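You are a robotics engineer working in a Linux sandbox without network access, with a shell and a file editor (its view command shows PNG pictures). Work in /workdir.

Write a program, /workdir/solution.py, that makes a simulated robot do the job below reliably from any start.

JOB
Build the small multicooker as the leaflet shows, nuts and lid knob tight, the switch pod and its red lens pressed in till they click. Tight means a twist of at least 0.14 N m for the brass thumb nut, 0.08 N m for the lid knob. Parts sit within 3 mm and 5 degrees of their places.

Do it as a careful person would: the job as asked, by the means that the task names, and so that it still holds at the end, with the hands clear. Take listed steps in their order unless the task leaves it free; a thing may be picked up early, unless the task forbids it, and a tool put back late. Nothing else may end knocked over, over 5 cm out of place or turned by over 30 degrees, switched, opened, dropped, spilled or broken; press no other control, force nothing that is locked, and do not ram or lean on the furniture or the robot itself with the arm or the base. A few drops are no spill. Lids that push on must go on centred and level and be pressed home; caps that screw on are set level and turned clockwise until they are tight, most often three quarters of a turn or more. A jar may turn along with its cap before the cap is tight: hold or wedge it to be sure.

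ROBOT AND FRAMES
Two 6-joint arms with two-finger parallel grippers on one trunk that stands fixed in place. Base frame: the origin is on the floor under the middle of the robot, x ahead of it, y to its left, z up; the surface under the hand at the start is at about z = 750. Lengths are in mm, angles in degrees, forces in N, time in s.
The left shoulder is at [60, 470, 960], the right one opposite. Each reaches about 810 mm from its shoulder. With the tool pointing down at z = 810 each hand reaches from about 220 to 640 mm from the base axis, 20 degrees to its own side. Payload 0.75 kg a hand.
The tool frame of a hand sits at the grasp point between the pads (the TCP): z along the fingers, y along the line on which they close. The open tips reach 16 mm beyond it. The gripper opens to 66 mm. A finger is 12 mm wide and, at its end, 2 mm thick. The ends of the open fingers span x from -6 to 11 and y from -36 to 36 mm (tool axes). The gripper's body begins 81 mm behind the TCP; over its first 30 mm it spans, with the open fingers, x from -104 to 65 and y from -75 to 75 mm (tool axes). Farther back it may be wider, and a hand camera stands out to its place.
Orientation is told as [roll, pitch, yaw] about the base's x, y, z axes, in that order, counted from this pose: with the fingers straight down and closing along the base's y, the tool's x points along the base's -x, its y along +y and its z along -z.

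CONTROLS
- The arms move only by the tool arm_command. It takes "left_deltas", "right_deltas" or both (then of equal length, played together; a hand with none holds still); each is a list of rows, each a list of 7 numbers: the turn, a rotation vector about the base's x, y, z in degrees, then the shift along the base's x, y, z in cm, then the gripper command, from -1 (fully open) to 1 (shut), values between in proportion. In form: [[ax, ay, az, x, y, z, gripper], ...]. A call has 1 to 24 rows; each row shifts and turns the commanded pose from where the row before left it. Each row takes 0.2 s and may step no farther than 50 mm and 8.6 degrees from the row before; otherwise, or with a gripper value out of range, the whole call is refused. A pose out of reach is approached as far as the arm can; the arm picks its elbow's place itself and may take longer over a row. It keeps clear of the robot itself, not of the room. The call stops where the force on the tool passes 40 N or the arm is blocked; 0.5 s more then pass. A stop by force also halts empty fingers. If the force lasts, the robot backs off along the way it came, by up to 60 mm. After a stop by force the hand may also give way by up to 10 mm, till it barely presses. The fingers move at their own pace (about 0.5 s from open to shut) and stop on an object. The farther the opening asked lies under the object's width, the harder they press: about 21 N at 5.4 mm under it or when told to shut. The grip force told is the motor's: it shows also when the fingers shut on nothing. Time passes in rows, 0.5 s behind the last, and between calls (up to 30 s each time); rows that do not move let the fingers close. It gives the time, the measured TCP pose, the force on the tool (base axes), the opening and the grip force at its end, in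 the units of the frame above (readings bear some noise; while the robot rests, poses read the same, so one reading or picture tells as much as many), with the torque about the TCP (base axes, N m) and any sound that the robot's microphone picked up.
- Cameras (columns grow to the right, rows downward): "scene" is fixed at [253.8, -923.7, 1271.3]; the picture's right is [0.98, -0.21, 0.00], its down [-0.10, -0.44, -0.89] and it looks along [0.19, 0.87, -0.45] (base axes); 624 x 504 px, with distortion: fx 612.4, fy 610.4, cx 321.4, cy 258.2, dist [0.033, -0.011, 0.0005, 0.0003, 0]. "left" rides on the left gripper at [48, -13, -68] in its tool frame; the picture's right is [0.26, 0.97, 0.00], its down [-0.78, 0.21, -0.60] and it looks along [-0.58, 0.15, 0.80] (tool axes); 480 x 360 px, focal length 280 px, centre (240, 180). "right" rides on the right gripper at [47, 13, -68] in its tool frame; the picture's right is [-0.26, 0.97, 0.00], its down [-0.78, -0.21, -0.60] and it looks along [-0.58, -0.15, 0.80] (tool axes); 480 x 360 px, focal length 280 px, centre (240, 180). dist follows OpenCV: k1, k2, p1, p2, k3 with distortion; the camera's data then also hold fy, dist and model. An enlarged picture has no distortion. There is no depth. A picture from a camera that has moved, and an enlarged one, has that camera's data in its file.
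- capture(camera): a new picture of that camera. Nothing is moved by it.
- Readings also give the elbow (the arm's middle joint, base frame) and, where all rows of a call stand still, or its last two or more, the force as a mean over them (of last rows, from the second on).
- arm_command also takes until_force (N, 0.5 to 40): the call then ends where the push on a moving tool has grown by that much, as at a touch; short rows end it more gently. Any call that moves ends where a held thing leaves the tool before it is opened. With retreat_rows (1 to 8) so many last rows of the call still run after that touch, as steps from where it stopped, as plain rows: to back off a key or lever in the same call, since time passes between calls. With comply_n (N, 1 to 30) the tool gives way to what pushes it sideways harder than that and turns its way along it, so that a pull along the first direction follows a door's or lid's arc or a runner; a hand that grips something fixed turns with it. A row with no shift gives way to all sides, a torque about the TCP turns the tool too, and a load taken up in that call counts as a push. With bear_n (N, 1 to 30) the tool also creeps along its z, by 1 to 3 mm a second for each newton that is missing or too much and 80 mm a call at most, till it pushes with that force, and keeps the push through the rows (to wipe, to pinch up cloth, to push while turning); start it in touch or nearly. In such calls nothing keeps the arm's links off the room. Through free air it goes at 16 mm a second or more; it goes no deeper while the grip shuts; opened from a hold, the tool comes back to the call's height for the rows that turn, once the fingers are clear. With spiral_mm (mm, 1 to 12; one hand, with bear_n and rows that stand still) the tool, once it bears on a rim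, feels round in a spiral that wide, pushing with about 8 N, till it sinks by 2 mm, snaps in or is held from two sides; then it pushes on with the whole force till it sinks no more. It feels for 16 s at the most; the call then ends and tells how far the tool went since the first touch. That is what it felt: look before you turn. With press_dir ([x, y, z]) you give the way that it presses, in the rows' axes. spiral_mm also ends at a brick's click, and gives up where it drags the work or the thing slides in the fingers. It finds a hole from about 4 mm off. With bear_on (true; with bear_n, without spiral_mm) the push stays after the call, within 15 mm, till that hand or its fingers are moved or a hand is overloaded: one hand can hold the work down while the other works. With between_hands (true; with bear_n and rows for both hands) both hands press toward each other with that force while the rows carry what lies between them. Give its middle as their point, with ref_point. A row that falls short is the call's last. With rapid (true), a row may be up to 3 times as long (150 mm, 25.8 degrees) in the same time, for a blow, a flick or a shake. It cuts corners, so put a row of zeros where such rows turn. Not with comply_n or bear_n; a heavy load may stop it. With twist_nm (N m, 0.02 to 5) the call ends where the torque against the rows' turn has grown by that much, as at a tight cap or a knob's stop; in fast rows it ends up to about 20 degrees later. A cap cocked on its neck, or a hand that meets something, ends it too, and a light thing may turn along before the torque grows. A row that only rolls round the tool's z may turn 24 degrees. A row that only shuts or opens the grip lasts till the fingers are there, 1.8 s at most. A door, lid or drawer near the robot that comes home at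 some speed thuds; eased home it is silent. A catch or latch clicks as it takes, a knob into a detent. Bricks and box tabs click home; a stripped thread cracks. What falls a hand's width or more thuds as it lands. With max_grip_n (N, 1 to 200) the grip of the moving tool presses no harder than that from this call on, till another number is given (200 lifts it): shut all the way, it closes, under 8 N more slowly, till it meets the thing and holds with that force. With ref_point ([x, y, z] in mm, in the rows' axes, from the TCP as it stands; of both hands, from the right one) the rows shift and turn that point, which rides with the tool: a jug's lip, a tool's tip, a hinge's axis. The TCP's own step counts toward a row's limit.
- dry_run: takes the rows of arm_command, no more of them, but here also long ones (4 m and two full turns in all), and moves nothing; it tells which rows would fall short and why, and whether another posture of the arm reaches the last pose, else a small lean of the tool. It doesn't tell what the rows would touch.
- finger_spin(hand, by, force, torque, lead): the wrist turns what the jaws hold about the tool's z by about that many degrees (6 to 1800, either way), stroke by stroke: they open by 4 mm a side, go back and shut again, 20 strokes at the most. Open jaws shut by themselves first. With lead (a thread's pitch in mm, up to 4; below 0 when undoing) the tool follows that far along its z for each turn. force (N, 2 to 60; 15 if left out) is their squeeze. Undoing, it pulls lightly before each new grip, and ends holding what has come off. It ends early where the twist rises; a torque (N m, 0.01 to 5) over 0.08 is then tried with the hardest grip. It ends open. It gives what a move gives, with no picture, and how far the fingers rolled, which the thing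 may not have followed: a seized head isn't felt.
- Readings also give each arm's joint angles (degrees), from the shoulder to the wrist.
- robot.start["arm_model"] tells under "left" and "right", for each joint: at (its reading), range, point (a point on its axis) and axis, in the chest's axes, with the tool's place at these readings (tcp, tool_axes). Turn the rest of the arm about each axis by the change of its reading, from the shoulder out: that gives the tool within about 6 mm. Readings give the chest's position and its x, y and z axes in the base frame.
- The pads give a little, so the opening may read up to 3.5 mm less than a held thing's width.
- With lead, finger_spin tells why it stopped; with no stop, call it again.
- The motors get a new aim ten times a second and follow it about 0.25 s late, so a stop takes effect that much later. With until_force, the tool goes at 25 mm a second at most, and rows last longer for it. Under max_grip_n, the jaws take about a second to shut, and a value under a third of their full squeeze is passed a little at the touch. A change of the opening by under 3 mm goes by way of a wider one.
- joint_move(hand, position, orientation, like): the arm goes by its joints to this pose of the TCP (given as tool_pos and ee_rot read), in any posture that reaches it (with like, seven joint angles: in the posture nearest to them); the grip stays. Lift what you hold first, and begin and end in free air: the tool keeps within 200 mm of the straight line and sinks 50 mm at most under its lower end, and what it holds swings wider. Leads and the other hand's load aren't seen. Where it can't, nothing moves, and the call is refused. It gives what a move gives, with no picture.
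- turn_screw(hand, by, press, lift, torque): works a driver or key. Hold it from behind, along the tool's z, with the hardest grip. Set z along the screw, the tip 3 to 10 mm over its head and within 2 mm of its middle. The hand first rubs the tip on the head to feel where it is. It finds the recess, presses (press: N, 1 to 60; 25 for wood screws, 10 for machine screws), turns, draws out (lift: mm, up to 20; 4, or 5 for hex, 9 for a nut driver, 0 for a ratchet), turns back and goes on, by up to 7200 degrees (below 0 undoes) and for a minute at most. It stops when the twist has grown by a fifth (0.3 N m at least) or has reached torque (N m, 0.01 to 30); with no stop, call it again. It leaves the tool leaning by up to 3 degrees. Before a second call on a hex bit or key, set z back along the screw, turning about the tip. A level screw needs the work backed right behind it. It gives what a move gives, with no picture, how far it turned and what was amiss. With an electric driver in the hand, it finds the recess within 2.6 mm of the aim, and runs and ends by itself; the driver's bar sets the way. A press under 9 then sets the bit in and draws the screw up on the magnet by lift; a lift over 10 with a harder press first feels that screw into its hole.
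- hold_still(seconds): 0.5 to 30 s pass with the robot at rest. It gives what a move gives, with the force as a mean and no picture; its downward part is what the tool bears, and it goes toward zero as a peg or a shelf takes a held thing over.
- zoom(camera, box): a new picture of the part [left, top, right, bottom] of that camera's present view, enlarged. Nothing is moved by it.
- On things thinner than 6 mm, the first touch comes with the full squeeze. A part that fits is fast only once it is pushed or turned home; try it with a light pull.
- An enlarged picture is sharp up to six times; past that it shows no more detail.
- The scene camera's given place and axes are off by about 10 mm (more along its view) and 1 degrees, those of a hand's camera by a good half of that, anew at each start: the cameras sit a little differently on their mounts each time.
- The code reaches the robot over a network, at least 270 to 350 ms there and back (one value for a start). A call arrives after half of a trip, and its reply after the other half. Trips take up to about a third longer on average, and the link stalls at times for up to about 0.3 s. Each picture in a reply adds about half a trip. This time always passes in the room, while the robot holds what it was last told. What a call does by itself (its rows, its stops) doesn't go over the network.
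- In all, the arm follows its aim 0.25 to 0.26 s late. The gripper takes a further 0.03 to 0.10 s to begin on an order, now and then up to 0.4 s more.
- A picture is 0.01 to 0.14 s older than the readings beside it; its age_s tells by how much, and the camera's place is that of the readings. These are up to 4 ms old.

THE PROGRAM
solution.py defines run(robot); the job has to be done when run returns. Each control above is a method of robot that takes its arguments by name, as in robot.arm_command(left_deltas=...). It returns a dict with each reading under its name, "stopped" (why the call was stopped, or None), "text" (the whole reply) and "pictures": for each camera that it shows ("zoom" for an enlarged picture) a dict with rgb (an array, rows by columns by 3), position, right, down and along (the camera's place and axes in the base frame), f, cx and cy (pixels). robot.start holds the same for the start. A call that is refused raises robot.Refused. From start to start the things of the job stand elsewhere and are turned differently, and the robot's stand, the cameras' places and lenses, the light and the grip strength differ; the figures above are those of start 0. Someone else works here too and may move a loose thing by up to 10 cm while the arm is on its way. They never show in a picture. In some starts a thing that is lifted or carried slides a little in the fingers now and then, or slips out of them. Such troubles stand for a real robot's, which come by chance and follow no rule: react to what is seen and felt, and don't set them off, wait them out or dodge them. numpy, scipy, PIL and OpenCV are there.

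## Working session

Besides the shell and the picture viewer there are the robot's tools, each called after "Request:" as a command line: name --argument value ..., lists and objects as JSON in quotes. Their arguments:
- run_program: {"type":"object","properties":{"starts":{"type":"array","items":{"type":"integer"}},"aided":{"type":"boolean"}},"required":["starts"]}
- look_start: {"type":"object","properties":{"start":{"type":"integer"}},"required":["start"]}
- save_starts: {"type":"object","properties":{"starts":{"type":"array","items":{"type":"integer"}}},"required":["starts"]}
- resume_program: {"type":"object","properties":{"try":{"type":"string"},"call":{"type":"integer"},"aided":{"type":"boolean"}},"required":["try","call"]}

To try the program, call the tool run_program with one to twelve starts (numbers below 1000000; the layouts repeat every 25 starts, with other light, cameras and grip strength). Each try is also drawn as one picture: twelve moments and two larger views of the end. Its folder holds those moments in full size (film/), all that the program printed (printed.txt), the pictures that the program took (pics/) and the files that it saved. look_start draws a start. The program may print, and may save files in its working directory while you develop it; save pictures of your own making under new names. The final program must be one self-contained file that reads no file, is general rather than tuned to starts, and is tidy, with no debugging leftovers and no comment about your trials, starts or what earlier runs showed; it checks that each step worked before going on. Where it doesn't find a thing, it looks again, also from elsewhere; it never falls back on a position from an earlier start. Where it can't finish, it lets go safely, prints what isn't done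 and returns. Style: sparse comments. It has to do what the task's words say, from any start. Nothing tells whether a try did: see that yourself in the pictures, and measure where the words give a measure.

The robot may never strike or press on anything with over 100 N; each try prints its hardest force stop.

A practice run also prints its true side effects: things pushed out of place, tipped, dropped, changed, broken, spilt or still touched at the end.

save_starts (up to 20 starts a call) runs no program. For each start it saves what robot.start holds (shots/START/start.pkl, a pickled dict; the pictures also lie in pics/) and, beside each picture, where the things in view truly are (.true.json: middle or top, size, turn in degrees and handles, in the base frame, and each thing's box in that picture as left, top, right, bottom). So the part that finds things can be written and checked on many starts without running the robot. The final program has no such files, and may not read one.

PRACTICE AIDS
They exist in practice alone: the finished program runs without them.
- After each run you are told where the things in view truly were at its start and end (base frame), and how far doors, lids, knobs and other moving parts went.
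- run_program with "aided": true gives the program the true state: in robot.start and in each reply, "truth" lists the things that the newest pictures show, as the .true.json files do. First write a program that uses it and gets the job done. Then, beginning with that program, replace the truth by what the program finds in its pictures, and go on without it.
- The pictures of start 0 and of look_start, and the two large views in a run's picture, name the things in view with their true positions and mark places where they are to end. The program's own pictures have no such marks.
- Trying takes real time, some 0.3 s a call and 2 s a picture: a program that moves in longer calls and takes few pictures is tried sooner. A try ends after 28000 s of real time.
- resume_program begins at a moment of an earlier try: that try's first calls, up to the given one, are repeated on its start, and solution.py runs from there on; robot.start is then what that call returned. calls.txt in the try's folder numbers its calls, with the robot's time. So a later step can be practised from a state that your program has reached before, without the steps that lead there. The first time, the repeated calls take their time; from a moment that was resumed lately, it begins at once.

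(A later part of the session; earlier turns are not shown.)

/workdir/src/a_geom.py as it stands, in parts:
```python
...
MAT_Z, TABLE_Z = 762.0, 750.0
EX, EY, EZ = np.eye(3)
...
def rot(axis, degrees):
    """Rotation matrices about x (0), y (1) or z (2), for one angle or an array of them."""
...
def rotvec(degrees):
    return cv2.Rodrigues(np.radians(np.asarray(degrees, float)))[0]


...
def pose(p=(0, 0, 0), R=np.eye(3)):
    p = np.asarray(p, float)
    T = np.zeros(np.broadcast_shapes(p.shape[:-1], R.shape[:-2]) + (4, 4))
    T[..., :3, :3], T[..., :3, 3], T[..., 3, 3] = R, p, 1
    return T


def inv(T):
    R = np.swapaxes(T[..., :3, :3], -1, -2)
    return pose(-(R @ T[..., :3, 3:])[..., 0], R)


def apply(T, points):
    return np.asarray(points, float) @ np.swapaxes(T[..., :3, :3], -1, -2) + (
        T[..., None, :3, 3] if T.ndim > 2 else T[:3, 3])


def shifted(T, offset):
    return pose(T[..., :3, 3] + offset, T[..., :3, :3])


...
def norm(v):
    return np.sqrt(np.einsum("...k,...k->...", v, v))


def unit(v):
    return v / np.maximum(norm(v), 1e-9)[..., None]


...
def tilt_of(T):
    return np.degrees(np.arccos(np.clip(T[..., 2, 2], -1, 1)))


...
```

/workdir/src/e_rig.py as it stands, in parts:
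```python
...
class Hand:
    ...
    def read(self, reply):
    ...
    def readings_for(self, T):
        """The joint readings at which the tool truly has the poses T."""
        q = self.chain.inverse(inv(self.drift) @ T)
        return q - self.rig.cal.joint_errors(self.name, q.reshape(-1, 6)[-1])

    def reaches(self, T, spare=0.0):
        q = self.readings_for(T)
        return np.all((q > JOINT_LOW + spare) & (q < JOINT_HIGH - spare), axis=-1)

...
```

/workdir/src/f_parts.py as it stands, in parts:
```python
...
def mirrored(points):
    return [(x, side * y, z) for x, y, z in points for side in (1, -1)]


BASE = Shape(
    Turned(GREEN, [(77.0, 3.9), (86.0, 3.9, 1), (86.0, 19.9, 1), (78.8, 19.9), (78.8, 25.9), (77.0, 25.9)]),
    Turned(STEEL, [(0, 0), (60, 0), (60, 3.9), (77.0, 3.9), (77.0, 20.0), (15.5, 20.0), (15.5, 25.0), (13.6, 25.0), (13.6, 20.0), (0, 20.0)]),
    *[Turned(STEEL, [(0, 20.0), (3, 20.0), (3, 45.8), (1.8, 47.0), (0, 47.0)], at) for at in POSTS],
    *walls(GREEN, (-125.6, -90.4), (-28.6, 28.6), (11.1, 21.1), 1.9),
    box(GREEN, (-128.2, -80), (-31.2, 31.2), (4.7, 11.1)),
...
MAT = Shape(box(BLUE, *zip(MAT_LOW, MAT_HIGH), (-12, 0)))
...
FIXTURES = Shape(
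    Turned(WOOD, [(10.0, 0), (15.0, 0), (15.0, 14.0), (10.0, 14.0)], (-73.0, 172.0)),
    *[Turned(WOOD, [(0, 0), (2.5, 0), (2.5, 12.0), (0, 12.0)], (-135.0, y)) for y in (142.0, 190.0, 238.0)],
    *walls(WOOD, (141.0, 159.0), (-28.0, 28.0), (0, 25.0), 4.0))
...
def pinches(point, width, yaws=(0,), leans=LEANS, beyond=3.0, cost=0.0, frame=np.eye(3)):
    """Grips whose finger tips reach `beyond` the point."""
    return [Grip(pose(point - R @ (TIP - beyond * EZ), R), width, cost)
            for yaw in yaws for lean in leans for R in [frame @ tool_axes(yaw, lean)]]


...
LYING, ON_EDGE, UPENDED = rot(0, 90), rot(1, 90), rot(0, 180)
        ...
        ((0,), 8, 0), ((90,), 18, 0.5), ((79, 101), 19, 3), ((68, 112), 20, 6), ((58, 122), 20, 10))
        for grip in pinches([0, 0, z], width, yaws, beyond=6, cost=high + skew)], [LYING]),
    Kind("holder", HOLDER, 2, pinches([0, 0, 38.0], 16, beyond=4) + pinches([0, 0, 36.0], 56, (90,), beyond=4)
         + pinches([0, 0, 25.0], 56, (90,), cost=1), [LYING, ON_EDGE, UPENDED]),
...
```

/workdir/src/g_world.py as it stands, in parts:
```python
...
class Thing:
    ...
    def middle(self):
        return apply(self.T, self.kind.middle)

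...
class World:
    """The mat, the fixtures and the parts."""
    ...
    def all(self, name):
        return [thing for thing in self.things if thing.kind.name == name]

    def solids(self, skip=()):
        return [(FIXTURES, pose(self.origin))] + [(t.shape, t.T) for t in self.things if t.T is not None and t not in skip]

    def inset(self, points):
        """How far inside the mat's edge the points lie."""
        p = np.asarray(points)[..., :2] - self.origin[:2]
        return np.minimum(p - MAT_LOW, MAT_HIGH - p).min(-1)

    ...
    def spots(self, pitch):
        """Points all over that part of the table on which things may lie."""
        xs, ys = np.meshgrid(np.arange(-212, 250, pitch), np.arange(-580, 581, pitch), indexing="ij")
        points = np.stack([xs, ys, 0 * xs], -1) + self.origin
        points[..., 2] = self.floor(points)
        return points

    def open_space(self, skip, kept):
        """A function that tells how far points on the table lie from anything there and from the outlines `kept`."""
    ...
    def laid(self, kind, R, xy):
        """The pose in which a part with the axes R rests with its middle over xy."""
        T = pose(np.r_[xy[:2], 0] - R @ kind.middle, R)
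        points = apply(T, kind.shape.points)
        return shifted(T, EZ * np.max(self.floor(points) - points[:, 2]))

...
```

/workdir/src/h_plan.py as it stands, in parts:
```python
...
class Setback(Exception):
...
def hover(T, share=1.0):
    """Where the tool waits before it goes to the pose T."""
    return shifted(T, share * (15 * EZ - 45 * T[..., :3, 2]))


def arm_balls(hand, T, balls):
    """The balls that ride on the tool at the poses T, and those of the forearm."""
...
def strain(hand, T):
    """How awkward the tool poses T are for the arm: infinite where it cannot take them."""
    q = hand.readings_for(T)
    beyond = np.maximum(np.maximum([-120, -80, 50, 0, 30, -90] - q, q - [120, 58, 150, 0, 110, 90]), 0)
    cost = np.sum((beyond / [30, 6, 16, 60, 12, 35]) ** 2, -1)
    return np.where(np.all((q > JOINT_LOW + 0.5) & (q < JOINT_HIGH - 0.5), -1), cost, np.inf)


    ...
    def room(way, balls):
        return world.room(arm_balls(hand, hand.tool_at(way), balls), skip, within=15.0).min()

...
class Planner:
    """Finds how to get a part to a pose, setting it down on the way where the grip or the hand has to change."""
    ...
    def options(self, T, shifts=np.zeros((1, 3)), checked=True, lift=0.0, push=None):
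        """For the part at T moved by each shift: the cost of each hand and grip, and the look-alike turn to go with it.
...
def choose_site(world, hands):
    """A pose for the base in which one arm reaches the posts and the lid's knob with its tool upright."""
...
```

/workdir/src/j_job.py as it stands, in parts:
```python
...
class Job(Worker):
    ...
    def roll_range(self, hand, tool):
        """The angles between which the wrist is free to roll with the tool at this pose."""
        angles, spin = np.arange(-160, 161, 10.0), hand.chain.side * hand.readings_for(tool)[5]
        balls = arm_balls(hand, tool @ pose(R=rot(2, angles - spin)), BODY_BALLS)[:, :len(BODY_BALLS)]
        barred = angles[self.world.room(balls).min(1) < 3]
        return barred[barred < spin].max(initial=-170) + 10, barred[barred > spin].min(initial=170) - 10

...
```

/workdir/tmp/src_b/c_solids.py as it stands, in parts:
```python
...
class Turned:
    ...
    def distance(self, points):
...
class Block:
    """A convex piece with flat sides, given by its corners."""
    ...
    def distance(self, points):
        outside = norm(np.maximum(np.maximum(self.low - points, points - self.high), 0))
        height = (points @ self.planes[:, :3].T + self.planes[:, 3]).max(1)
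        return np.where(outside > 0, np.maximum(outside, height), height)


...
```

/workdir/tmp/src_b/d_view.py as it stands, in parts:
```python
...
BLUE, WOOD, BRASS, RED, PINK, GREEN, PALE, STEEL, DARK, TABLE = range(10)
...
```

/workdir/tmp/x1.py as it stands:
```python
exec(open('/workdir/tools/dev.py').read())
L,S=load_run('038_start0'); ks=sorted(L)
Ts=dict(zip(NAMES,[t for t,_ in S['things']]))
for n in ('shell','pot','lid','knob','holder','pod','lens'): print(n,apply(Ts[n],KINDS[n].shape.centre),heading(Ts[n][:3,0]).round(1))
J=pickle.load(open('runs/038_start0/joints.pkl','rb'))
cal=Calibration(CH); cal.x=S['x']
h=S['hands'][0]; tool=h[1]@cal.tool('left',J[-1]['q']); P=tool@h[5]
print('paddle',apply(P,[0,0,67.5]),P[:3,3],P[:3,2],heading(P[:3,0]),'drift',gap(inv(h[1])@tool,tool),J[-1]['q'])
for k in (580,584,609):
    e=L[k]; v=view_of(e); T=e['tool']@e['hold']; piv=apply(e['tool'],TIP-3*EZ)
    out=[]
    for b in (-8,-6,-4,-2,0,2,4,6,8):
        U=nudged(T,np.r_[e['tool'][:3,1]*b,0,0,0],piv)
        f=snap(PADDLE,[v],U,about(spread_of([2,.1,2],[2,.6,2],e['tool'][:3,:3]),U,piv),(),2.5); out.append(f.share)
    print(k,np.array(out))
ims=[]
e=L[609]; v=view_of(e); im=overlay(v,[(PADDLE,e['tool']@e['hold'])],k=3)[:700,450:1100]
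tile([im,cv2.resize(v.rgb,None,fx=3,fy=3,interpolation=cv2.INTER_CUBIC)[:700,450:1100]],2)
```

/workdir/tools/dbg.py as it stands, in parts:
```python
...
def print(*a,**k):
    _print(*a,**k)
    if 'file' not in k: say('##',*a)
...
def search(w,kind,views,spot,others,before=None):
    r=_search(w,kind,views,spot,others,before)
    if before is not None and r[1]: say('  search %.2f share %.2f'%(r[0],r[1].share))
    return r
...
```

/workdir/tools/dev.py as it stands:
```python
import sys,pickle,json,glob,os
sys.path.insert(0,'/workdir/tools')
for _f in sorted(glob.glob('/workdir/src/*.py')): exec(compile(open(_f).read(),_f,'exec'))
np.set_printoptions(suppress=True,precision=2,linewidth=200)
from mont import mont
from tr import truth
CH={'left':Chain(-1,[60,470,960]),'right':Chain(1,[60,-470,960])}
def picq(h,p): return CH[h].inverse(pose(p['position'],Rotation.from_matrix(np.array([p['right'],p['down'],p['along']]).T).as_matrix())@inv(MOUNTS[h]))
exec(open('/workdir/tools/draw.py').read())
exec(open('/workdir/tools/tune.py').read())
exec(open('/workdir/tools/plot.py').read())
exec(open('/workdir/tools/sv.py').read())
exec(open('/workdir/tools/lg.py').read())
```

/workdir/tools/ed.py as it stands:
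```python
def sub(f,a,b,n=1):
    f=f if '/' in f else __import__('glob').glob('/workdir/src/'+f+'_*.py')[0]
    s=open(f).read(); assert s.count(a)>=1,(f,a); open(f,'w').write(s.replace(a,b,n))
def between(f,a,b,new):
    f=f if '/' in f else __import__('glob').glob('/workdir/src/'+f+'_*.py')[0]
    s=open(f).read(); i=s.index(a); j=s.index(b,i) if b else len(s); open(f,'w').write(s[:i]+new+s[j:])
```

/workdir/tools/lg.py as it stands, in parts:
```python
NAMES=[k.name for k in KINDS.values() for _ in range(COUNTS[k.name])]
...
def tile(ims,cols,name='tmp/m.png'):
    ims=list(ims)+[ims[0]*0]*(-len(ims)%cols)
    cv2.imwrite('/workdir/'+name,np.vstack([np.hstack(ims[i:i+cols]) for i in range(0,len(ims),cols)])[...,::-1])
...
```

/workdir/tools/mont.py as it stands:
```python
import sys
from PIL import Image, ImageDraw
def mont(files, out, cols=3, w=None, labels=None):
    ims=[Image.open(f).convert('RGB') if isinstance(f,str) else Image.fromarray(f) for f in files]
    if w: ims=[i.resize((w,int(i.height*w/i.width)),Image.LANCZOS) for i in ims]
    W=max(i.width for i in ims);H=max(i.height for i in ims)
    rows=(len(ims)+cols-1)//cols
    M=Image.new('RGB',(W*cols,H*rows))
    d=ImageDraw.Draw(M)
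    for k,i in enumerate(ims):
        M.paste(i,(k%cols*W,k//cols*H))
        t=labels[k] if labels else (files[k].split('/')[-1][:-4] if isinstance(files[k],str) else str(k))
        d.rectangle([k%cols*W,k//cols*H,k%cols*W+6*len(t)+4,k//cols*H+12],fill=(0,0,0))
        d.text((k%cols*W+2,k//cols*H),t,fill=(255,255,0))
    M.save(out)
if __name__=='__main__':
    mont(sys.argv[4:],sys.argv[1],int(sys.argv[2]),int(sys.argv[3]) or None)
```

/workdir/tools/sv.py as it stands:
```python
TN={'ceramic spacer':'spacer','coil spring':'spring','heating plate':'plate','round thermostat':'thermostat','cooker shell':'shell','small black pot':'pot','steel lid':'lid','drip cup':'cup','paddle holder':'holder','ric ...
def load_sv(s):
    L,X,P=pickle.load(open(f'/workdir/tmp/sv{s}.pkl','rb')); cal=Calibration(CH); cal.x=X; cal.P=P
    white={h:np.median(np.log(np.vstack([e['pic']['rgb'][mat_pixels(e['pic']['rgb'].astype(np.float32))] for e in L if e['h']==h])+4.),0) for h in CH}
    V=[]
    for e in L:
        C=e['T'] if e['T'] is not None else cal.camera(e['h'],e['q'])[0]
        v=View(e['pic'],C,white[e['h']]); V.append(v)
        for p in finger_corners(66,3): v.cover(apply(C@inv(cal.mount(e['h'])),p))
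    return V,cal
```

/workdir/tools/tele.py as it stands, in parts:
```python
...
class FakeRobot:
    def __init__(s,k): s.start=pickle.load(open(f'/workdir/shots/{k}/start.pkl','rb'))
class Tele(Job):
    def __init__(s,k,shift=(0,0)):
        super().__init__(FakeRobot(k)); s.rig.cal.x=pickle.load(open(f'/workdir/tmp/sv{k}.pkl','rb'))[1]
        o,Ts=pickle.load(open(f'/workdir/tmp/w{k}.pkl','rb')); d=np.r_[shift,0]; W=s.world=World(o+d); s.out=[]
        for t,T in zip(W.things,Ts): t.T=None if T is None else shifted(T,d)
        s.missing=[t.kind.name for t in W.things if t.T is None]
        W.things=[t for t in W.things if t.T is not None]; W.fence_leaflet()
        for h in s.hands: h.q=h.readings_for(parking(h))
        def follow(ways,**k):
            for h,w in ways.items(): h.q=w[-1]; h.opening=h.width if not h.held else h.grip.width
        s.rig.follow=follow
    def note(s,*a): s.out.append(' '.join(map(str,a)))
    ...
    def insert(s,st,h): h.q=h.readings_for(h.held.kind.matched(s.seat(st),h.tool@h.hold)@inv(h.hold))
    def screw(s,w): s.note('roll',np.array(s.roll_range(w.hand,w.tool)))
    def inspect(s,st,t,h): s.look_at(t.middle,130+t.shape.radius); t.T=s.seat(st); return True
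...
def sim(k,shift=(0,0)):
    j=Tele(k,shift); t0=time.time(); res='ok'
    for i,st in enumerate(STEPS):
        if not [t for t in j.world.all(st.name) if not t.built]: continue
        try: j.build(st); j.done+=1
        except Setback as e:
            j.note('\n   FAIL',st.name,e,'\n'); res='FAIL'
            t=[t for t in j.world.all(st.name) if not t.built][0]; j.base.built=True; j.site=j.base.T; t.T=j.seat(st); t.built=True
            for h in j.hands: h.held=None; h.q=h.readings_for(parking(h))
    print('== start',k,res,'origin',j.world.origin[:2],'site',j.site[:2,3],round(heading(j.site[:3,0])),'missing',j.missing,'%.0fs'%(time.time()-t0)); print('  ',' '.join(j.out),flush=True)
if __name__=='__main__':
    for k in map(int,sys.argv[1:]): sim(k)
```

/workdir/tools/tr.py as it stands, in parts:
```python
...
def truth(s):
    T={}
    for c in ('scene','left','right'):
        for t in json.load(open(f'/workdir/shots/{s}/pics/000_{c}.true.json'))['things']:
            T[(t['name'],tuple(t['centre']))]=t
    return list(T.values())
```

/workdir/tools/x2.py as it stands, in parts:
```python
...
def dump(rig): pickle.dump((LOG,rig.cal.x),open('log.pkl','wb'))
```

```bash
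cd /workdir && cat > tools/top.py <<'E'
def top(W,site=None,k=.55,tag=''):
    im=np.full((int(620*k),int(1300*k),3),255,np.uint8)
    P=lambda p:np.int32(np.c_[650-p[:,1],800-p[:,0]]*k)
    def poly(p,c,fill=False):
        h=cv2.convexHull(P(p)); cv2.fillConvexPoly(im,h,c) if fill else cv2.polylines(im,[h],True,c,1)
    poly(W.spots(10.).reshape(-1,3),(235,225,210),True); poly(MAT.points+W.origin,(190,210,235),True)
    if W.leaflet: poly(W.leaflet.corners,(200,200,200))
    for s in (1,-1):
        for r in (560,700): cv2.circle(im,tuple(int(v) for v in P(np.array([[60,470*s]]))[0]),int(r*k),(170,170,170),1)
    for sh,T in W.solids()[:1]:
        for pc in sh.pieces: poly(apply(T,pc.edges[:,:3]),(150,100,30))
    for t in W.things:
        if t.T is None: continue
        for pc in t.shape.pieces: poly(apply(t.T,pc.edges[:,:3]),(0,0,0) if tilt_of(t.T)<3 else (220,0,0))
        cv2.putText(im,t.kind.name[:3],tuple(int(v) for v in P(t.middle[None])[0]+[7,-3]),0,.4,(0,0,200),1)
    if site is not None: poly(apply(site,BASE.points),(0,160,0))
    cv2.putText(im,str(tag),(5,20),0,.7,(200,0,0),2); return im
E
cat > tmp/a.py <<'E'
import sys; __name__='x'
exec(open('tools/tele.py').read()); exec(open('tools/top.py').read())
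ims=[]
for k in (2,4,6,7,8,9,11,1):
    j=Tele(k); ims.append(top(j.world,choose_site(j.world,j.hands),tag=k))
tile(ims,2)
E
python tmp/a.py; cat tools/tr.py
```

```text
import json
def truth(s):
    T={}
    for c in ('scene','left','right'):
        for t in json.load(open(f'/workdir/shots/{s}/pics/000_{c}.true.json'))['things']:
            T[(t['name'],tuple(t['centre']))]=t
    return list(T.values())
```

View /workdir/tmp/m.png

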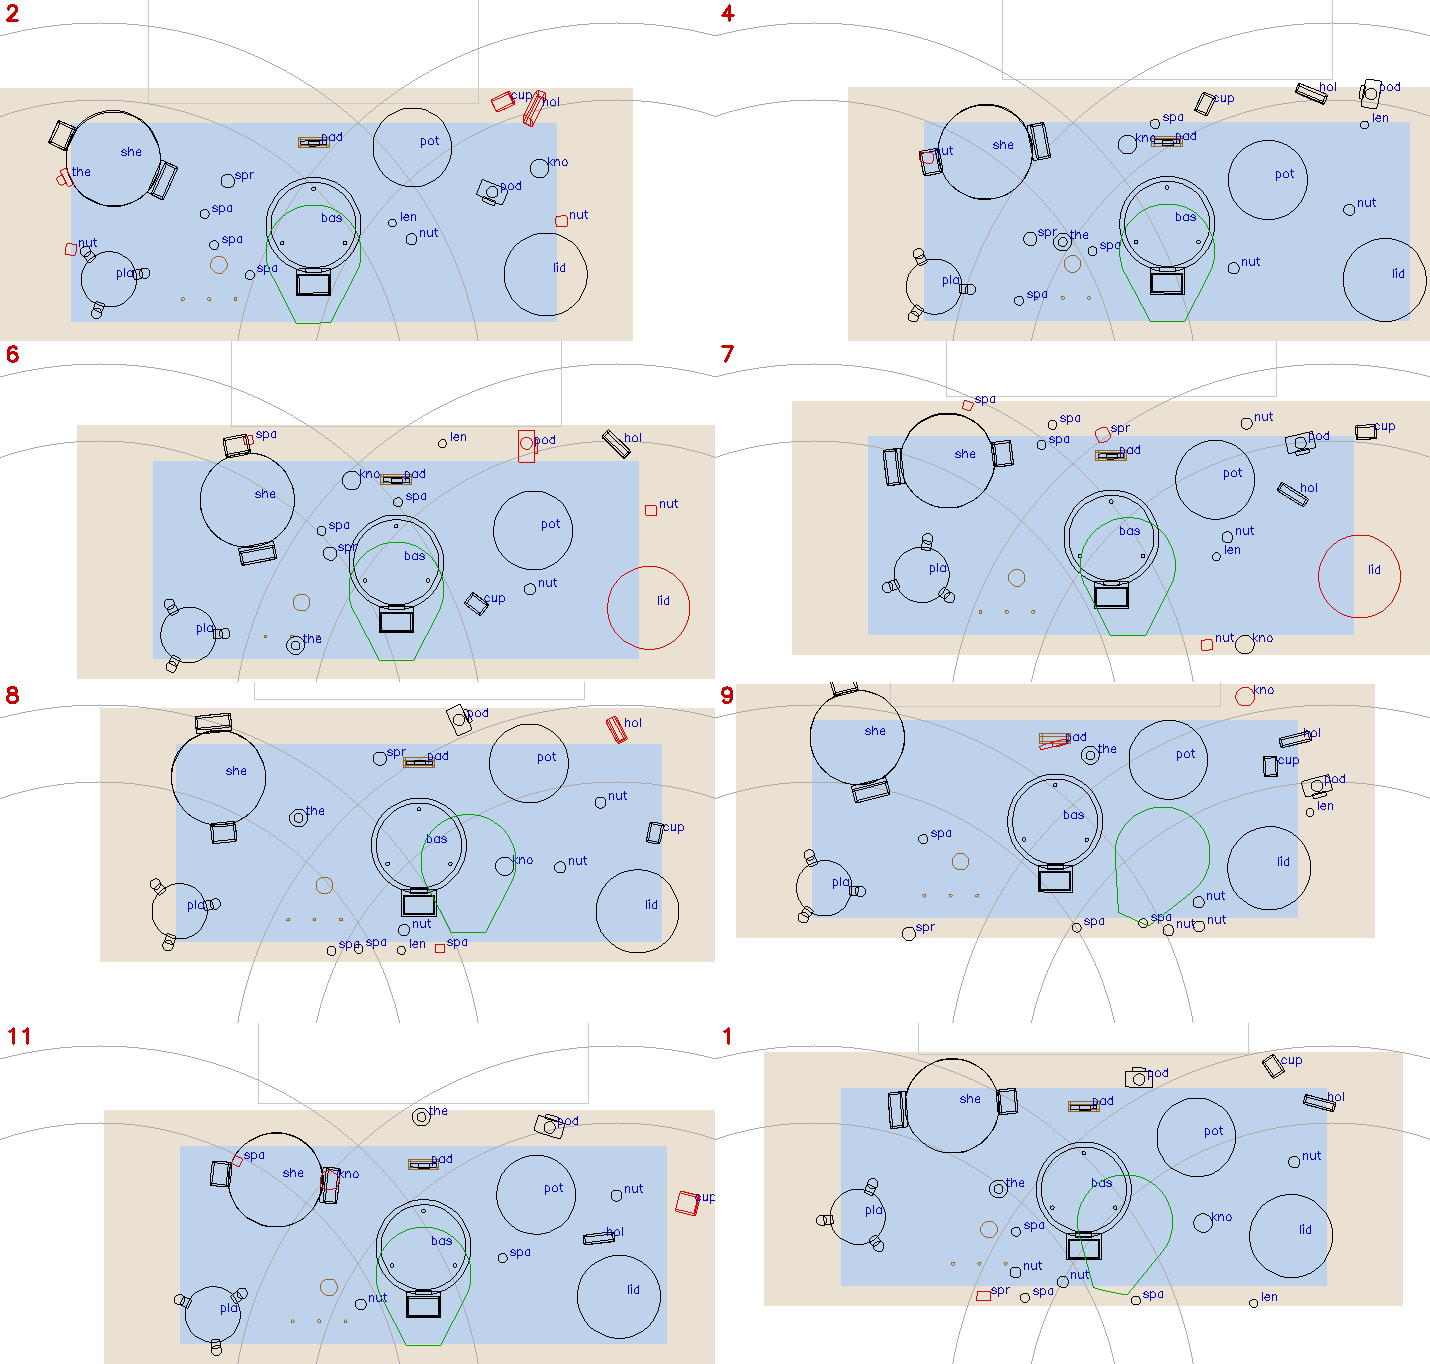

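```bash
cd /workdir && cat tmp/chk.py; cat tmp/c.py; cat tools/x1.py | head -30; python - <<'E'
import sys; sys.path.insert(0,'tools')
from tr import truth
for s in range(12): print(s,len(truth(s)),sorted(t['name'][-6:] for t in truth(s)))
E
```

```text
import re,sys
for l in open('/workdir/tmp/o1.txt').readlines()+open('/workdir/tmp/o2.txt').readlines():
    m=re.match(r'  (\w+) +([\d.]+) \[(.*?)\] tilt (\d+) ([\d.]+)s( \[(.*?)\] (\d+) (yaw (\S+))?)?',l)
    if m:
        bad=float(m[2])<.4 or int(m[4])>3
        if m[7]: bad|=max(abs(float(x)) for x in m[7].split())>6 or abs(int(m[8])-int(m[4]))>3 or bool(m[10] and abs(float(m[10]))>4 and m[1]!='paddle')
        if not bad: continue
    print(l,end='')
import time; t0=time.time()
exec(open('/workdir/tools/dev.py').read())
print('load',time.time()-t0,{k:len(v.grips) for k,v in KINDS.items()})
for s in map(int,sys.argv[1:]):
    V,cal=load_sv(s); W=World(find_mat(V,cal.x[30:])); print('start',s,'origin',W.origin); TR=truth(s); t00=time.time()
    for t in W.things:
        t0=time.time(); m,T=detect(W,t,V,*((W.origin+[148,0,0],30) if t.kind.name=="paddle" else ())); t.T=T if m>.2 else None
        c=[u for u in TR if TN.get(u['name'])==t.kind.name]
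        if T is None: print('  %-10s none'%t.kind.name,[u['centre'] for u in c]); continue
        mid=apply(T,t.shape.centre); u=min(c,key=lambda u:norm(mid-u['centre'])) if c else None
        print('  %-10s %.2f'%(t.kind.name,m),mid.round(),'tilt %.0f'%tilt_of(T),'%.1fs'%(time.time()-t0),*(((mid-u['centre']).round(1),u['tilt'],'yaw %.0f'%wrap(heading(T[:3,0])-u['yaw']-90,360/t.kind.turns) if not t.kind.round else '') if u else ()))
    print('time',time.time()-t00); pickle.dump((W.origin,[t.T for t in W.things]),open(f'tmp/w{s}.pkl','wb'))
import pickle,time
LOG=[]
SH={'left':[60,470,960],'right':[60,-470,960]}
CH={'left':Chain(-1,SH['left']),'right':Chain(1,SH['right'])}
MOUNT={'left':pose([47.5,-12.6,-68.4],rot(2,75.17)@rot(0,-36.66)),'right':pose([47.1,12.4,-67.1],rot(2,104.83)@rot(0,-36.66))}
def readpose(r,h):
    e=r[h+'_ee_rot']; return pose(r[h+'_tool_pos'],rot(2,e[2])@rot(1,e[1])@rot(0,e[0])@rot(1,180))
def slim(r): return {k:v for k,v in r.items() if k not in('pictures','text','arm_model')}
class X:
    def __init__(s,robot):
        s.r=robot; s.last=robot.start; s.cmd={h:readpose(s.last,h) for h in CH}; s.g={h:-1. for h in CH}
    def rows(s,h,Ts):
        out=[]
        for T in Ts:
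            d=gap(s.cmd[h],T); out.append([*map(float,d[:3]),*map(float,d[3:]/10),s.g[h]]); s.cmd[h]=T
        return out
    def move(s,goals,step=45,pad=0,**k):
        n=1; Q={}
        for h,T in goals.items():
            q0,q1=CH[h].inverse(s.cmd[h]),CH[h].inverse(T); Q[h]=(q0,q1)
            P=CH[h].forward(q0+np.linspace(0,1,21)[:,None]*(q1-q0)); G=np.array([gap(a,b) for a,b in zip(P,P[1:])])
            n=max(n,int(np.ceil(20*max(norm(G[:,3:]).max()/step,norm(G[:,:3]).max()/8.3))))
        R={h:s.rows(h,list(CH[h].forward(q0+np.linspace(0,1,n+1)[1:,None]*(q1-q0)))+[goals[h]]*pad) for h,(q0,q1) in Q.items()}
        for i in range(0,n+pad,24):
            s.last=s.r.arm_command(**{h+'_deltas':v[i:i+24] for h,v in R.items()},**k)
            if s.last['stopped']: print(s.last['stopped'])
        LOG.append(dict(kind='move',cmd=dict(s.cmd),rd=slim(s.last)))
    def snap(s,h,box=None):
        r=s.r.capture(camera=h) if box is None else s.r.zoom(camera=h,box=box)
        p=list(r['pictures'].values())[0]
0 16 [' plate', ' shell', 'ch pod', 'ck pot', 'el lid', 'holder', 'ip cup', 'mb nut', 'mb nut', 'mb nut', 'mostat', 'paddle', 'spacer', 'spacer', 'spacer', 'spring']
1 16 [' plate', ' shell', 'ch pod', 'ck pot', 'el lid', 'holder', 'ip cup', 'mb nut', 'mb nut', 'mb nut', 'mostat', 'paddle', 'spacer', 'spacer', 'spacer', 'spring']
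2 16 [' plate', ' shell', 'ch pod', 'ck pot', 'd knob', 'el lid', 'holder', 'ip cup', 'mb nut', 'mostat', 'paddle', 'spacer', 'spacer', 'spacer', 'spring', 't lens']
3 16 [' plate', ' shell', 'ch pod', 'ck pot', 'el lid', 'holder', 'ip cup', 'mb nut', 'mb nut', 'mb nut', 'mostat', 'paddle', 'spacer', 'spacer', 'spacer', 'spring']
4 16 [' plate', ' shell', 'ch pod', 'ck pot', 'd knob', 'el lid', 'holder', 'ip cup', 'mb nut', 'mb nut', 'mostat', 'paddle', 'spacer', 'spacer', 'spring', 't lens']
5 16 [' plate', ' shell', 'ch pod', 'ck pot', 'el lid', 'holder', 'ip cup', 'mb nut', 'mb nut', 'mb nut', 'mostat', 'paddle', 'spacer', 'spacer', 'spacer', 'spring']
6 16 [' plate', ' shell', 'ch pod', 'ck pot', 'el lid', 'holder', 'ip cup', 'mb nut', 'mb nut', 'mb nut', 'mostat', 'paddle', 'spacer', 'spacer', 'spacer', 'spring']
7 16 [' plate', ' shell', 'ch pod', 'ck pot', 'el lid', 'holder', 'ip cup', 'mb nut', 'mb nut', 'mb nut', 'mostat', 'paddle', 'spacer', 'spacer', 'spacer', 'spring']
8 16 [' plate', ' shell', 'ch pod', 'ck pot', 'el lid', 'holder', 'ip cup', 'mb nut', 'mb nut', 'mb nut', 'mostat', 'paddle', 'spacer', 'spacer', 'spacer', 'spring']
9 16 [' plate', ' shell', 'ch pod', 'ck pot', 'el lid', 'holder', 'ip cup', 'mb nut', 'mb nut', 'mb nut', 'mostat', 'paddle', 'spacer', 'spacer', 'spacer', 'spring']
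10 16 [' plate', ' shell', 'ch pod', 'ck pot', 'el lid', 'holder', 'ip cup', 'mb nut', 'mb nut', 'mb nut', 'mostat', 'paddle', 'spacer', 'spacer', 'spacer', 'spring']
11 16 [' plate', ' shell', 'ch pod', 'ck pot', 'el lid', 'holder', 'ip cup', 'mb nut', 'mb nut', 'mb nut', 'mostat', 'paddle', 'spacer', 'spacer', 'spacer', 'spring']
```

```bash
cd /workdir && cat > tmp/a.py <<'E'
exec(open('tools/dev.py').read())
rows={}
for s in range(12):
    o,Ts=pickle.load(open(f'tmp/w{s}.pkl','rb')); TR=truth(s); pad=np.array([u for u in TR if 'rice' in u['name']][0]['centre'])-[143,0,67]
    for u in TR: rows.setdefault(TN[u['name']],[]).append((s,*(np.array(u['centre'])-pad)[:2].astype(int).tolist(),int(u['yaw']),u['tilt']))
    for n,T in zip(NAMES,Ts):
        if T is not None and n in('knob','lens') and n not in [TN[u['name']] for u in TR]: rows.setdefault(n,[]).append((s,*(T[:2,3]-o[:2]+[5,0]).astype(int).tolist(),'det',int(tilt_of(T))))
    print(s,pad,o)
for n,r in rows.items(): print(n,' '.join('%d:(%d,%d,%s,%d)'%x for x in r))
E
python tmp/a.py
```

```text
0 [450.  29. 762.] [449.12  30.38 762.  ]
1 [500. -21. 762.] [497.48 -20.53 762.  ]
2 [400.  79. 762.] [391.21  79.81 762.  ]
3 [450.  29. 762.] [447.48  29.74 762.  ]
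4 [ 400. -171.  762.] [ 393.21 -172.21  762.  ]
5 [500.  79. 762.] [493.53  77.78 762.  ]
6 [400. -71. 762.] [397.94 -70.55 762.  ]
7 [450. -71. 762.] [442.23 -70.64 762.  ]
8 [ 500. -121.  762.] [ 503.15 -111.87  762.  ]
9 [550.  29. 762.] [546.55  31.4  762.  ]
10 [500.  79. 762.] [497.55  78.48 762.  ]
11 [ 400. -121.  762.] [ 392.53 -120.09  762.  ]
spacer 0:(-114,145,-58,0) 0:(-150,113,-96,0) 0:(140,132,115,0) 1:(-207,-94,77,0) 1:(-202,108,-76,0) 1:(-82,124,-144,0) 2:(-42,182,-90,0) 2:(15,199,120,0) 2:(-96,117,47,0) 3:(136,124,160,0) 3:(-189,130,101,0) 3:(-100,244,32,0) 4:(-55,137,-107,0) 4:(-145,270,63,0) 5:(-66,244,23,0) 5:(-169,52,-147,0) 5:(78,115,45,0) 6:(-194,142,-167,0) 6:(52,137,102,0) 6:(104,-2,-71,0) 7:(-200,362,-32,0) 7:(164,128,59,0) 7:(201,108,-139,0) 8:(-193,-37,-90,90) 8:(-197,160,28,0) 8:(-193,111,115,0) 9:(-37,241,-113,0) 9:(-198,-38,27,0) 9:(-190,-159,176,0) 10:(-198,15,77,0) 10:(-213,230,-180,180) 10:(44,128,-132,0) 11:(-164,78,-152,0) 11:(-204,-7,-80,0) 11:(-25,-143,97,0)
spring 0:(45,146,6,0) 1:(-201,183,85,90) 2:(75,157,179,0) 3:(-207,239,-110,0) 4:(-32,250,167,0) 5:(3,127,-47,0) 6:(11,121,14,0) 7:(176,13,-92,0) 8:(153,72,-1,0) 9:(-209,267,-162,0) 10:(-20,124,-78,0) 11:(-193,31,-161,0)
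plate 0:(-102,351,-90,0) 1:(-43,406,-115,0) 2:(-102,360,-170,0) 3:(-127,365,-69,0) 4:(-107,431,-65,0) 5:(-102,351,-90,0) 6:(-137,366,-178,0) 7:(-80,336,140,0) 8:(-139,441,72,0) 9:(-127,408,174,0) 10:(-40,304,34,0) 11:(-119,373,-144,0)
thermostat 0:(-63,124,61,0) 1:(-4,156,164,0) 2:(-193,171,100,0) 3:(200,119,7,0) 4:(-38,191,-57,0) 5:(197,119,122,0) 6:(-156,184,106,0) 7:(-63,135,83,0) 8:(45,220,-27,0) 9:(115,-63,18,0) 10:(-165,120,-64,0) 11:(232,5,-145,0)
shell 0:(85,303,-90,0) 1:(149,238,94,0) 2:(117,367,-113,0) 3:(76,293,-99,0) 4:(127,333,-79,0) 5:(137,280,83,0) 6:(109,272,-169,0) 7:(137,297,97,0) 8:(121,367,-180,0) 9:(152,362,-165,0) 10:(152,313,-92,0) 11:(119,271,-95,0)
pot 0:(107,-189,-166,0) 1:(90,-204,-90,0) 2:(136,-179,6,0) 3:(138,-233,-80,0) 4:(75,-182,-79,0) 5:(90,-204,-90,0) 6:(53,-248,-98,0) 7:(101,-188,87,0) 8:(144,-199,-5,0) 9:(107,-205,-169,0) 10:(138,-185,96,0) 11:(90,-204,-90,0)
lid 0:(-113,-419,-115,0) 1:(-90,-376,14,0) 2:(-95,-421,114,0) 3:(-95,-354,-90,0) 4:(-107,-394,65,0) 5:(-92,-451,95,9) 6:(-88,-459,-165,8) 7:(-75,-452,137,9) 8:(-125,-396,20,0) 9:(-91,-390,-87,0) 10:(-121,-379,-27,0) 11:(-95,-354,-90,0)
cup 0:(144,-468,-92,0) 1:(219,-344,-57,0) 2:(219,-344,25,0) 3:(-18,-209,-164,0) 4:(213,-68,65,0) 5:(211,-423,8,0) 6:(-81,-145,-38,0) 7:(187,-462,-177,0) 8:(18,-428,-101,0) 9:(95,-391,92,0) 10:(-65,-200,79,0) 11:(72,-481,117,90)
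holder 0:(163,-414,-19,0) 1:(152,-428,-15,0) 2:(207,-401,-116,14) 3:(117,-77,175,0) 4:(231,-261,-22,0) 5:(-92,-286,67,0) 6:(209,-399,136,0) 7:(74,-329,-32,0) 8:(203,-359,114,16) 9:(145,-437,12,0) 10:(152,-411,-131,0) 11:(11,-318,-173,0)
paddle 0:(143,0,-90,1) 1:(143,0,-90,1) 2:(143,0,-90,1) 3:(143,0,-90,1) 4:(143,0,-90,1) 5:(143,0,-90,1) 6:(143,0,-90,1) 7:(143,0,-90,1) 8:(143,0,-90,1) 9:(143,0,-90,1) 10:(143,0,-90,1) 11:(143,0,-90,1)
nut 0:(-20,-124,12,0) 0:(-162,-7,-64,0) 0:(-44,-287,176,0) 1:(-156,125,-52,0) 1:(-173,39,28,0) 1:(45,-382,-168,0) 2:(-31,-177,-170,0) 3:(-193,-21,165,0) 3:(-205,-196,82,90) 3:(-104,-228,57,0) 4:(21,-330,149,0) 4:(-86,-120,180,0) 5:(-206,-176,126,0) 5:(-18,-250,47,0) 5:(40,-326,-16,0) 6:(-54,-242,60,0) 6:(-178,-243,-72,0) 6:(89,-462,-1,90) 7:(-4,-210,-99,0) 7:(203,-245,-94,0) 7:(-200,-173,-88,90) 8:(-159,28,-17,0) 8:(73,-329,36,0) 8:(-45,-256,47,0) 9:(-152,-260,43,0) 9:(-203,-205,176,0) 9:(-196,-261,-62,0) 10:(-172,-118,147,0) 10:(32,-111,29,0) 10:(-173,-251,75,0) 11:(-156,-144,-41,0) 11:(-109,115,-97,0) 11:(89,-350,68,0)
pod 0:(146,-333,-12,0) 1:(198,-100,89,0) 2:(52,-323,-112,0) 3:(160,-454,90,22) 4:(232,-367,170,0) 5:(117,-489,-141,0) 6:(206,-240,0,15) 7:(165,-344,-77,0) 8:(224,-75,24,0) 9:(57,-477,-75,0) 10:(38,-403,-67,0) 11:(216,-229,72,0)
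knob 0:(-150,-186,det,0) 1:(-56,-217,det,0) 2:(98,-410,67,0) 3:(-165,26,det,0) 4:(139,73,5,0) 5:(218,-293,det,0) 6:(153,80,det,0) 7:(-189,-242,det,0) 8:(-32,-155,det,0) 9:(231,-345,det,179) 10:(-28,-148,det,0) 11:(122,158,det,66)
lens 0:(-194,15,det,0) 1:(-202,-308,det,0) 2:(-2,-142,176,0) 3:(180,-351,det,0) 4:(175,-358,124,0) 5:(0,-136,det,0) 6:(220,-84,det,0) 7:(-29,-191,det,0) 8:(-186,32,det,0) 9:(21,-463,det,0) 10:(115,-438,det,90)
```

```bash
cd /workdir && cat > tools/worlds.py <<'E'
def rest_on(W,kind,R,xy):
    spot=np.r_[xy,0]; T=W.laid(kind,R,spot); ins=W.inset(spot); foot=apply(T,kind.hull); foot=foot[foot[:,2]<foot[:,2].min()+1.5]
    if ins<0 and W.inset(foot).max()>0:
        down=unit(np.array([W.inset(spot-e)-W.inset(spot+e) for e in np.eye(3)])); 
        for tilt in np.arange(1,32.):
            T=W.laid(kind,rotvec(tilt*np.cross(EZ,down))@R,spot)
            if apply(T,kind.hull)[:,2].min()<TABLE_Z+.7: break
    return T
def true_world(s):
    o,Ts=pickle.load(open(f'/workdir/tmp/w{s}.pkl','rb')); TR=truth(s); o=np.array([u for u in TR if 'rice' in u['name']][0]['centre'])-[148,0,67]; W=World(o); d0=pickle.load(open(f'/workdir/tmp/w{s}.pkl','rb'))[0]
    for t,T in zip(W.things,Ts):
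        n=t.kind.name; c=[u for u in TR if TN[u['name']]==n]
        if n=='base': t.T=pose(o)
        elif c:
            u=c[0]; TR.remove(u); R=rot(2,u['yaw']+90)@(LYING if 60<u['tilt']<120 else UPENDED if u['tilt']>120 and not t.kind.reversible else np.eye(3))
            t.T=rest_on(W,t.kind,R,np.array(u['centre'][:2])+[1,0]-(R@(t.shape.centre-t.kind.middle))[:2])
        elif T is not None and min(norm((T[:3,3]-u.middle)[:2]) for u in W.all('shell'))>125: t.T=shifted(T,o-d0)
    place_rest(W,np.random.default_rng(s)); return W
POOL={}
def place_rest(W,rng):
    if not POOL:
        for s in range(12):
            TR=truth(s); o=np.array([u for u in TR if 'rice' in u['name']][0]['centre'][:2])-[148,0]
            for u in TR: POOL.setdefault(TN[u['name']],[]).append((np.array(u['centre'][:2])-o,u['yaw']))
        POOL['knob']+=POOL['nut']+POOL['cup']+POOL['thermostat']; POOL['lens']+=POOL['nut']+POOL['pod']; POOL['spring']+=POOL['spacer']+POOL['thermostat']
    for t in W.things:
        n=t.kind.name; big=t.shape.radius>60
        for tries in range(3000):
            if t.T is not None: break
            p,yaw=POOL[n][rng.integers(len(POOL[n]))]; p=p+rng.uniform(-1,1,2)*(15 if big else 35+tries/10); yaw=yaw+90+rng.uniform(-12,12) if n=='shell' else rng.uniform(0,360)
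            R=rot(2,yaw)@(t.kind.rests[1] if not big and n!='thermostat' and rng.random()<.1 else np.eye(3)); xy=W.origin[:2]+p
            if not -208<p[0]<238 or abs(p[1])>490 or (not big and (np.hypot(xy[0]-60,abs(xy[1])-470)>746 or xy[0]<198)): continue
            T=rest_on(W,t.kind,R,xy); pts=apply(T,t.kind.hull[::len(t.kind.hull)//60+1])
            W.leaflet=Block(PALE,np.array(mirrored([(900,10,0),(910,10,0),(900,10,10)])))
            if W.open_space([],[])(np.r_[pts,[apply(T,t.kind.middle)]]).min()>(8 if big else 17) or (big and tries>500): t.T=T
    W.leaflet=None
def random_world(seed):
    rng=np.random.default_rng(seed); W=World(np.array([rng.choice([400,400,450,450,500,500,550])-5.,rng.choice([-171,-121,-71,-21,29,79]),762]))
    W.all('base')[0].T=pose(W.origin); W.all('paddle')[0].T=pose(W.origin+[148,0,0],rot(2,90)); place_rest(W,rng); return W
E
python - <<'E'
s=open('/workdir/tools/tele.py').read()
a=s.index("        super().__init__(FakeRobot(k))"); b=s.index("        s.missing=")
s=s[:a]+"        super().__init__(FakeRobot(k%12)); s.rig.cal.x=pickle.load(open(f'/workdir/tmp/sv{k%12}.pkl','rb'))[1]; W=s.world=true_world(k) if k<12 else random_world(k); s.out=[]\n"+s[b:]
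s=s.replace("import time\n","import time\nexec(open('/workdir/tools/worlds.py').read()); exec(open('/workdir/tools/top.py').read())\n")
s=s.replace("def screw(s,w): s.note('roll',np.array(s.roll_range(w.hand,w.tool)))","def screw(s,w): r=np.array(s.roll_range(w.hand,w.tool)); r[1]-r[0]<300 and s.note('roll',r)")
s=s.replace("j.note('\\n   FAIL',st.name,e,'\\n'); res='FAIL'","j.note('\\n   FAIL',st.name,e,'\\n'); res='FAIL'; cv2.imwrite(f'/workdir/tmp/fail{k}_{i}.png',top(j.world,j.site,tag='%d %s'%(k,str(e)[:40]))[...,::-1]); pickle.dump(([(t.T,t.built) for t in j.world.things],j.site,j.kept),open(f'/workdir/tmp/fail{k}_{i}.pkl','wb'))")
s=s.replace("print('  ',' '.join(j.out),flush=True)","print('  ',' '.join(j.out if 'v' in sys.argv else [o for o in j.out if o[0] in '\\nr' or max(map(int,re.findall(r'[t>](\\d+)[> ]',o)[:2]))>44 or min(map(int,re.search(r'e(\\d+)>(\\d+)',o).groups()))<36]),len(j.out),flush=True)")
s=s.replace("for k in map(int,sys.argv[1:]): sim(k)","for k in sys.argv[1:]: k.isdigit() and sim(int(k))")
open('/workdir/tools/tele.py','w').write(s)
E
cat > tools/tt.sh <<'E'
#!/bin/bash
# tt.sh starts... : tele on two CPUs
cd /workdir; rm -f tmp/fail*; A=(); B=(); i=0
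for k in "$@"; do if ((i++%2)); then B+=($k); else A+=($k); fi; done
OMP_NUM_THREADS=1 python tools/tele.py "${A[@]}" > tmp/t1.txt 2>&1 & OMP_NUM_THREADS=1 python tools/tele.py "${B[@]}" > tmp/t2.txt 2>&1; wait; cat tmp/t1.txt tmp/t2.txt
E
chmod +x tools/tt.sh
cat > tmp/a.py <<'E'
exec(open('/workdir/tools/ed.py').read())
sub('f','''        for grip in pinches([0, 0, z], width, yaws, beyond=6, cost=high + skew)], [LYING]),''','''        for grip in pinches([0, 0, z], width, yaws, beyond=6, cost=high + skew)]
        + pinches([0, 0, 84], 17, (90,), beyond=-0.8, cost=4) + pinches([0, 0, 105], 18, (90,), beyond=-0.8, cost=6), [LYING]),''')
E
python tmp/a.py; tools/tt.sh 2 4 6 7 8 9 11 1
```

```text
== start 2 ok origin [395.  79.] site [345.  79.] 0 missing [] 39s
   nut:l(t45>45 e117>74)>[553. 169.] pot:r(t8>8 e77>66 sk8) 24
== start 6 ok origin [395. -71.] site [345. -71.] 0 missing [] 45s
   nut:r(t33>60 e59>81 sk15)>[ 463. -491.] pot:r(t8>8 e70>105 sk8) paddle:r(t15>15 e33>107) 24
== start 8 FAIL origin [ 495. -121.] site [ 455. -136.] -12 missing [] 52s
   spring:r(t53>52 e47>61)>[ 623. -481.] 
   FAIL spacer no hand can take the spacer to its place 
 shell:r(t30>30 e35>88) pot:r(t9>8 e56>84 sk9)>[ 563. -421.] pod:r(t45>45 e50>72)>[ 583. -611.] pot:r(t9>8 e84>68 sk9) paddle:r(t30>30 e29>111) 28
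== start 11 ok origin [ 395. -121.] site [ 355. -151.] 0 missing [] 33s
   thermostat:r(t52>52 e63>62)>[ 543. -451.] pot:r(t9>8 e56>61 sk9) 22
== start 4 ok origin [ 395. -171.] site [ 345. -171.] 0 missing [] 30s
   pot:r(t8>8 e67>71 sk8) 21
== start 7 FAIL origin [445. -71.] site [ 395. -101.] 0 missing [] 47s
   
   FAIL spring no hand can get at the spring 
 spacer:l(t45>45 e46>58)>[293.  29.] 
   FAIL spacer no hand can get at the spacer 
 
   FAIL spacer no hand can get at the spacer 
 nut:r(t45>45 e71>101)>[ 323. -361.] nut:r(t8>7 e34>113)>[ 393. -351.] thermostat:r(t8>8 e24>87) pot:r(t9>8 e98>103 sk9) 24
== start 9 FAIL origin [545.  29.] site [545.  29.] 0 missing [] 23s
   
   FAIL spring no hand can take the pot to its place 
 
   FAIL nut no hand can take the nut to its place 
 
   FAIL nut no hand can take the nut to its place 
 
   FAIL nut no hand can take the nut to its place 
 
   FAIL thermostat no hand can take the pot to its place 
 pot:r(t31>31 e61>54 sk9) 
   FAIL knob no hand can take the knob to its place 
 
   FAIL paddle no hand can get at the paddle 
 22
== start 1 ok origin [495. -21.] site [435. -96.] -12 missing [] 42s
   spring:l(t47>45 e79>59 sk15) pot:r(t8>8 e83>97 sk8)>[ 583. -341.] pod:r(t45>45 e45>60)>[ 603. -531.] pot:r(t8>8 e97>96 sk8) paddle:r(t52>52 e30>131) 26
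```

```bash
cd /workdir && cat > tools/why.py <<'E'
import sys; ARGS=sys.argv[1:]; __name__='x'
exec(open('/workdir/tools/tele.py').read())
np.set_printoptions(precision=1)
def load(tag):
    j=Tele(int(tag.split('_')[0])); Ts,j.site,j.kept=pickle.load(open(f'/workdir/tmp/fail{tag}.pkl','rb'))
    for t,(T,b) in zip(j.world.things,Ts): t.T,t.built=T,b
    return j
def why(j,t,T=None):
    W=j.world; T=t.T if T is None else T; p=Planner(W,j.hands,t,j.kept); print(t.kind.name,apply(T,t.kind.middle),'tilt %.0f'%tilt_of(T),'d',[round(norm((T[:3,3]-h.chain.shoulder)[:2])) for h in j.hands],'front',W.leaflet.low[0].round(),'cost',p.options(T)[0].min())
    out=[]; tools=T@t.kind.alike[:,None]@p.poses
    for h in j.hands:
        ok=(strain(h,tools)<np.inf)&(tools[...,2,2]<.05)&(np.abs(tools[...,2,1])<.55)
        for a,g in zip(*np.nonzero(ok)):
            U=tools[a,g]; rooms=[W.room(arm_balls(h,P,p.balls[g]),[t]) for P in (U,hover(U,.25),hover(U,.6),hover(U),shifted(U,25*EZ))]; rooms=np.array(rooms); k=np.unravel_index(rooms.argmin(),rooms.shape)
            out.append((rooms.min(),h,U,g,k))
    for r,h,U,g,k in sorted(out,key=lambda o:-o[0])[:4]:
        P=(U,hover(U,.25),hover(U,.6),hover(U),shifted(U,25*EZ))[k[0]]; b=arm_balls(h,P,p.balls[g])[k[1]]
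        d={'table':b[2]-TABLE_Z,'leaflet':W.leaflet.distance(b[None,:3])[0],'mat':MAT.distance(b[None,:3]-W.origin)[0],'fix':FIXTURES.distance(b[None,:3]-W.origin)[0],'body':max(b[0]-140,b[2]-860)}; d.update({u.kind.name:u.shape.distance(apply(inv(u.T),b[None,:3]))[0] for u in W.things if u is not t})
        print('   room %.1f'%r,h.name,'tilt %.0f'%(180-tilt_of(U)),'elbow %.0f'%h.readings_for(U)[2],'hover ok',h.reaches(hover(U)),'stage',k[0],'ball',np.r_[p.balls[g],np.zeros((6,4))][k[1]],min(d,key=d.get))
if ARGS:
  for a in ARGS:
    tag,name=a.split(':'); j=load(tag)
    for t in j.world.all(name):
        if not t.built: why(j,t)
E
ls tmp/fail*pkl; python tools/why.py 7_0:spring 7_2:spacer 8_3:spacer 9_17:paddle 9_0:pot 9_8:thermostat 9_14:knob; python tools/mont.py tmp/m.png 2 715 tmp/fail7_0.png tmp/fail8_3.png tmp/fail9_0.png tmp/fail9_17.png
```

```text
tmp/fail7_0.pkl
tmp/fail7_2.pkl
tmp/fail7_3.pkl
tmp/fail8_1.pkl
tmp/fail9_0.pkl
tmp/fail9_14.pkl
tmp/fail9_17.pkl
tmp/fail9_5.pkl
tmp/fail9_6.pkl
tmp/fail9_7.pkl
tmp/fail9_8.pkl
spring [627.  -58.  769.9] tilt 0 d [775, 701] front 679.0 cost inf
   room -4.7 right tilt 45 elbow 37 hover ok True stage 0 ball [  8.1 -24.8 -13.    7.5] fix
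   room -5.4 right tilt 45 elbow 53 hover ok True stage 4 ball [ -2.   0. -88.  30.] paddle
   room -5.4 right tilt 52 elbow 60 hover ok True stage 0 ball [ 17.1 -31.4 -38.   13.2] fix
   room -6.0 right tilt 45 elbow 52 hover ok True stage 4 ball [ -2.   0. -88.  30.] paddle
spacer [251. 291. 757.] tilt 0 d [262, 785] front 679.0 cost 0.024270074
   room 5.5 left tilt 0 elbow 139 hover ok True stage 0 ball [-1.7 13.6 15.   1. ] table
   room 5.5 left tilt 0 elbow 139 hover ok True stage 0 ball [-1.7 13.6 15.   1. ] table
   room 5.5 left tilt 0 elbow 139 hover ok True stage 0 ball [-1.7 13.6 15.   1. ] table
   room 4.9 left tilt 8 elbow 135 hover ok True stage 0 ball [ 6.9 13.6 15.   1. ] table
spacer [652.  37. 757.] tilt 0 d [733, 779] front 679.0 cost inf
   room -14.3 left tilt 52 elbow 44 hover ok True stage 0 ball [ -2.  56. -88.  30.] shell
   room -22.3 left tilt 60 elbow 51 hover ok True stage 0 ball [ -2.  56. -88.  30.] shell
   room -25.1 left tilt 52 elbow 50 hover ok False stage 2 ball [ -2.  56. -88.  30.] shell
   room -25.6 left tilt 52 elbow 47 hover ok True stage 2 ball [ -2.  56. -88.  30.] shellTraceback (most recent call last):
  File "/workdir/tools/why.py", line 22, in <module>
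    tag,name=a.split(':'); j=load(tag)
                             ~~~~^^^^^
  File "/workdir/tools/why.py", line 5, in load
    j=Tele(int(tag.split('_')[0])); Ts,j.site,j.kept=pickle.load(open(f'/workdir/tmp/fail{tag}.pkl','rb'))
                                                                 ~~~~^^^^^^^^^^^^^^^^^^^^^^^^^^^^^^^^^^^^
FileNotFoundError: [Errno 2] No such file or directory: '/workdir/tmp/fail8_3.pkl'
Traceback (most recent call last):
  File "/workdir/tools/mont.py", line 17, in <module>
    mont(sys.argv[4:],sys.argv[1],int(sys.argv[2]),int(sys.argv[3]) or None)
    ~~~~^^^^^^^^^^^^^^^^^^^^^^^^^^^^^^^^^^^^^^^^^^^^^^^^^^^^^^^^^^^^^^^^^^^^
  File "/workdir/tools/mont.py", line 4, in mont
    ims=[Image.open(f).convert('RGB') if isinstance(f,str) else Image.fromarray(f) for f in files]
         ~~~~~~~~~~^^^
FileNotFoundError: [Errno 2] No such file or directory: 'tmp/fail8_3.png'
```

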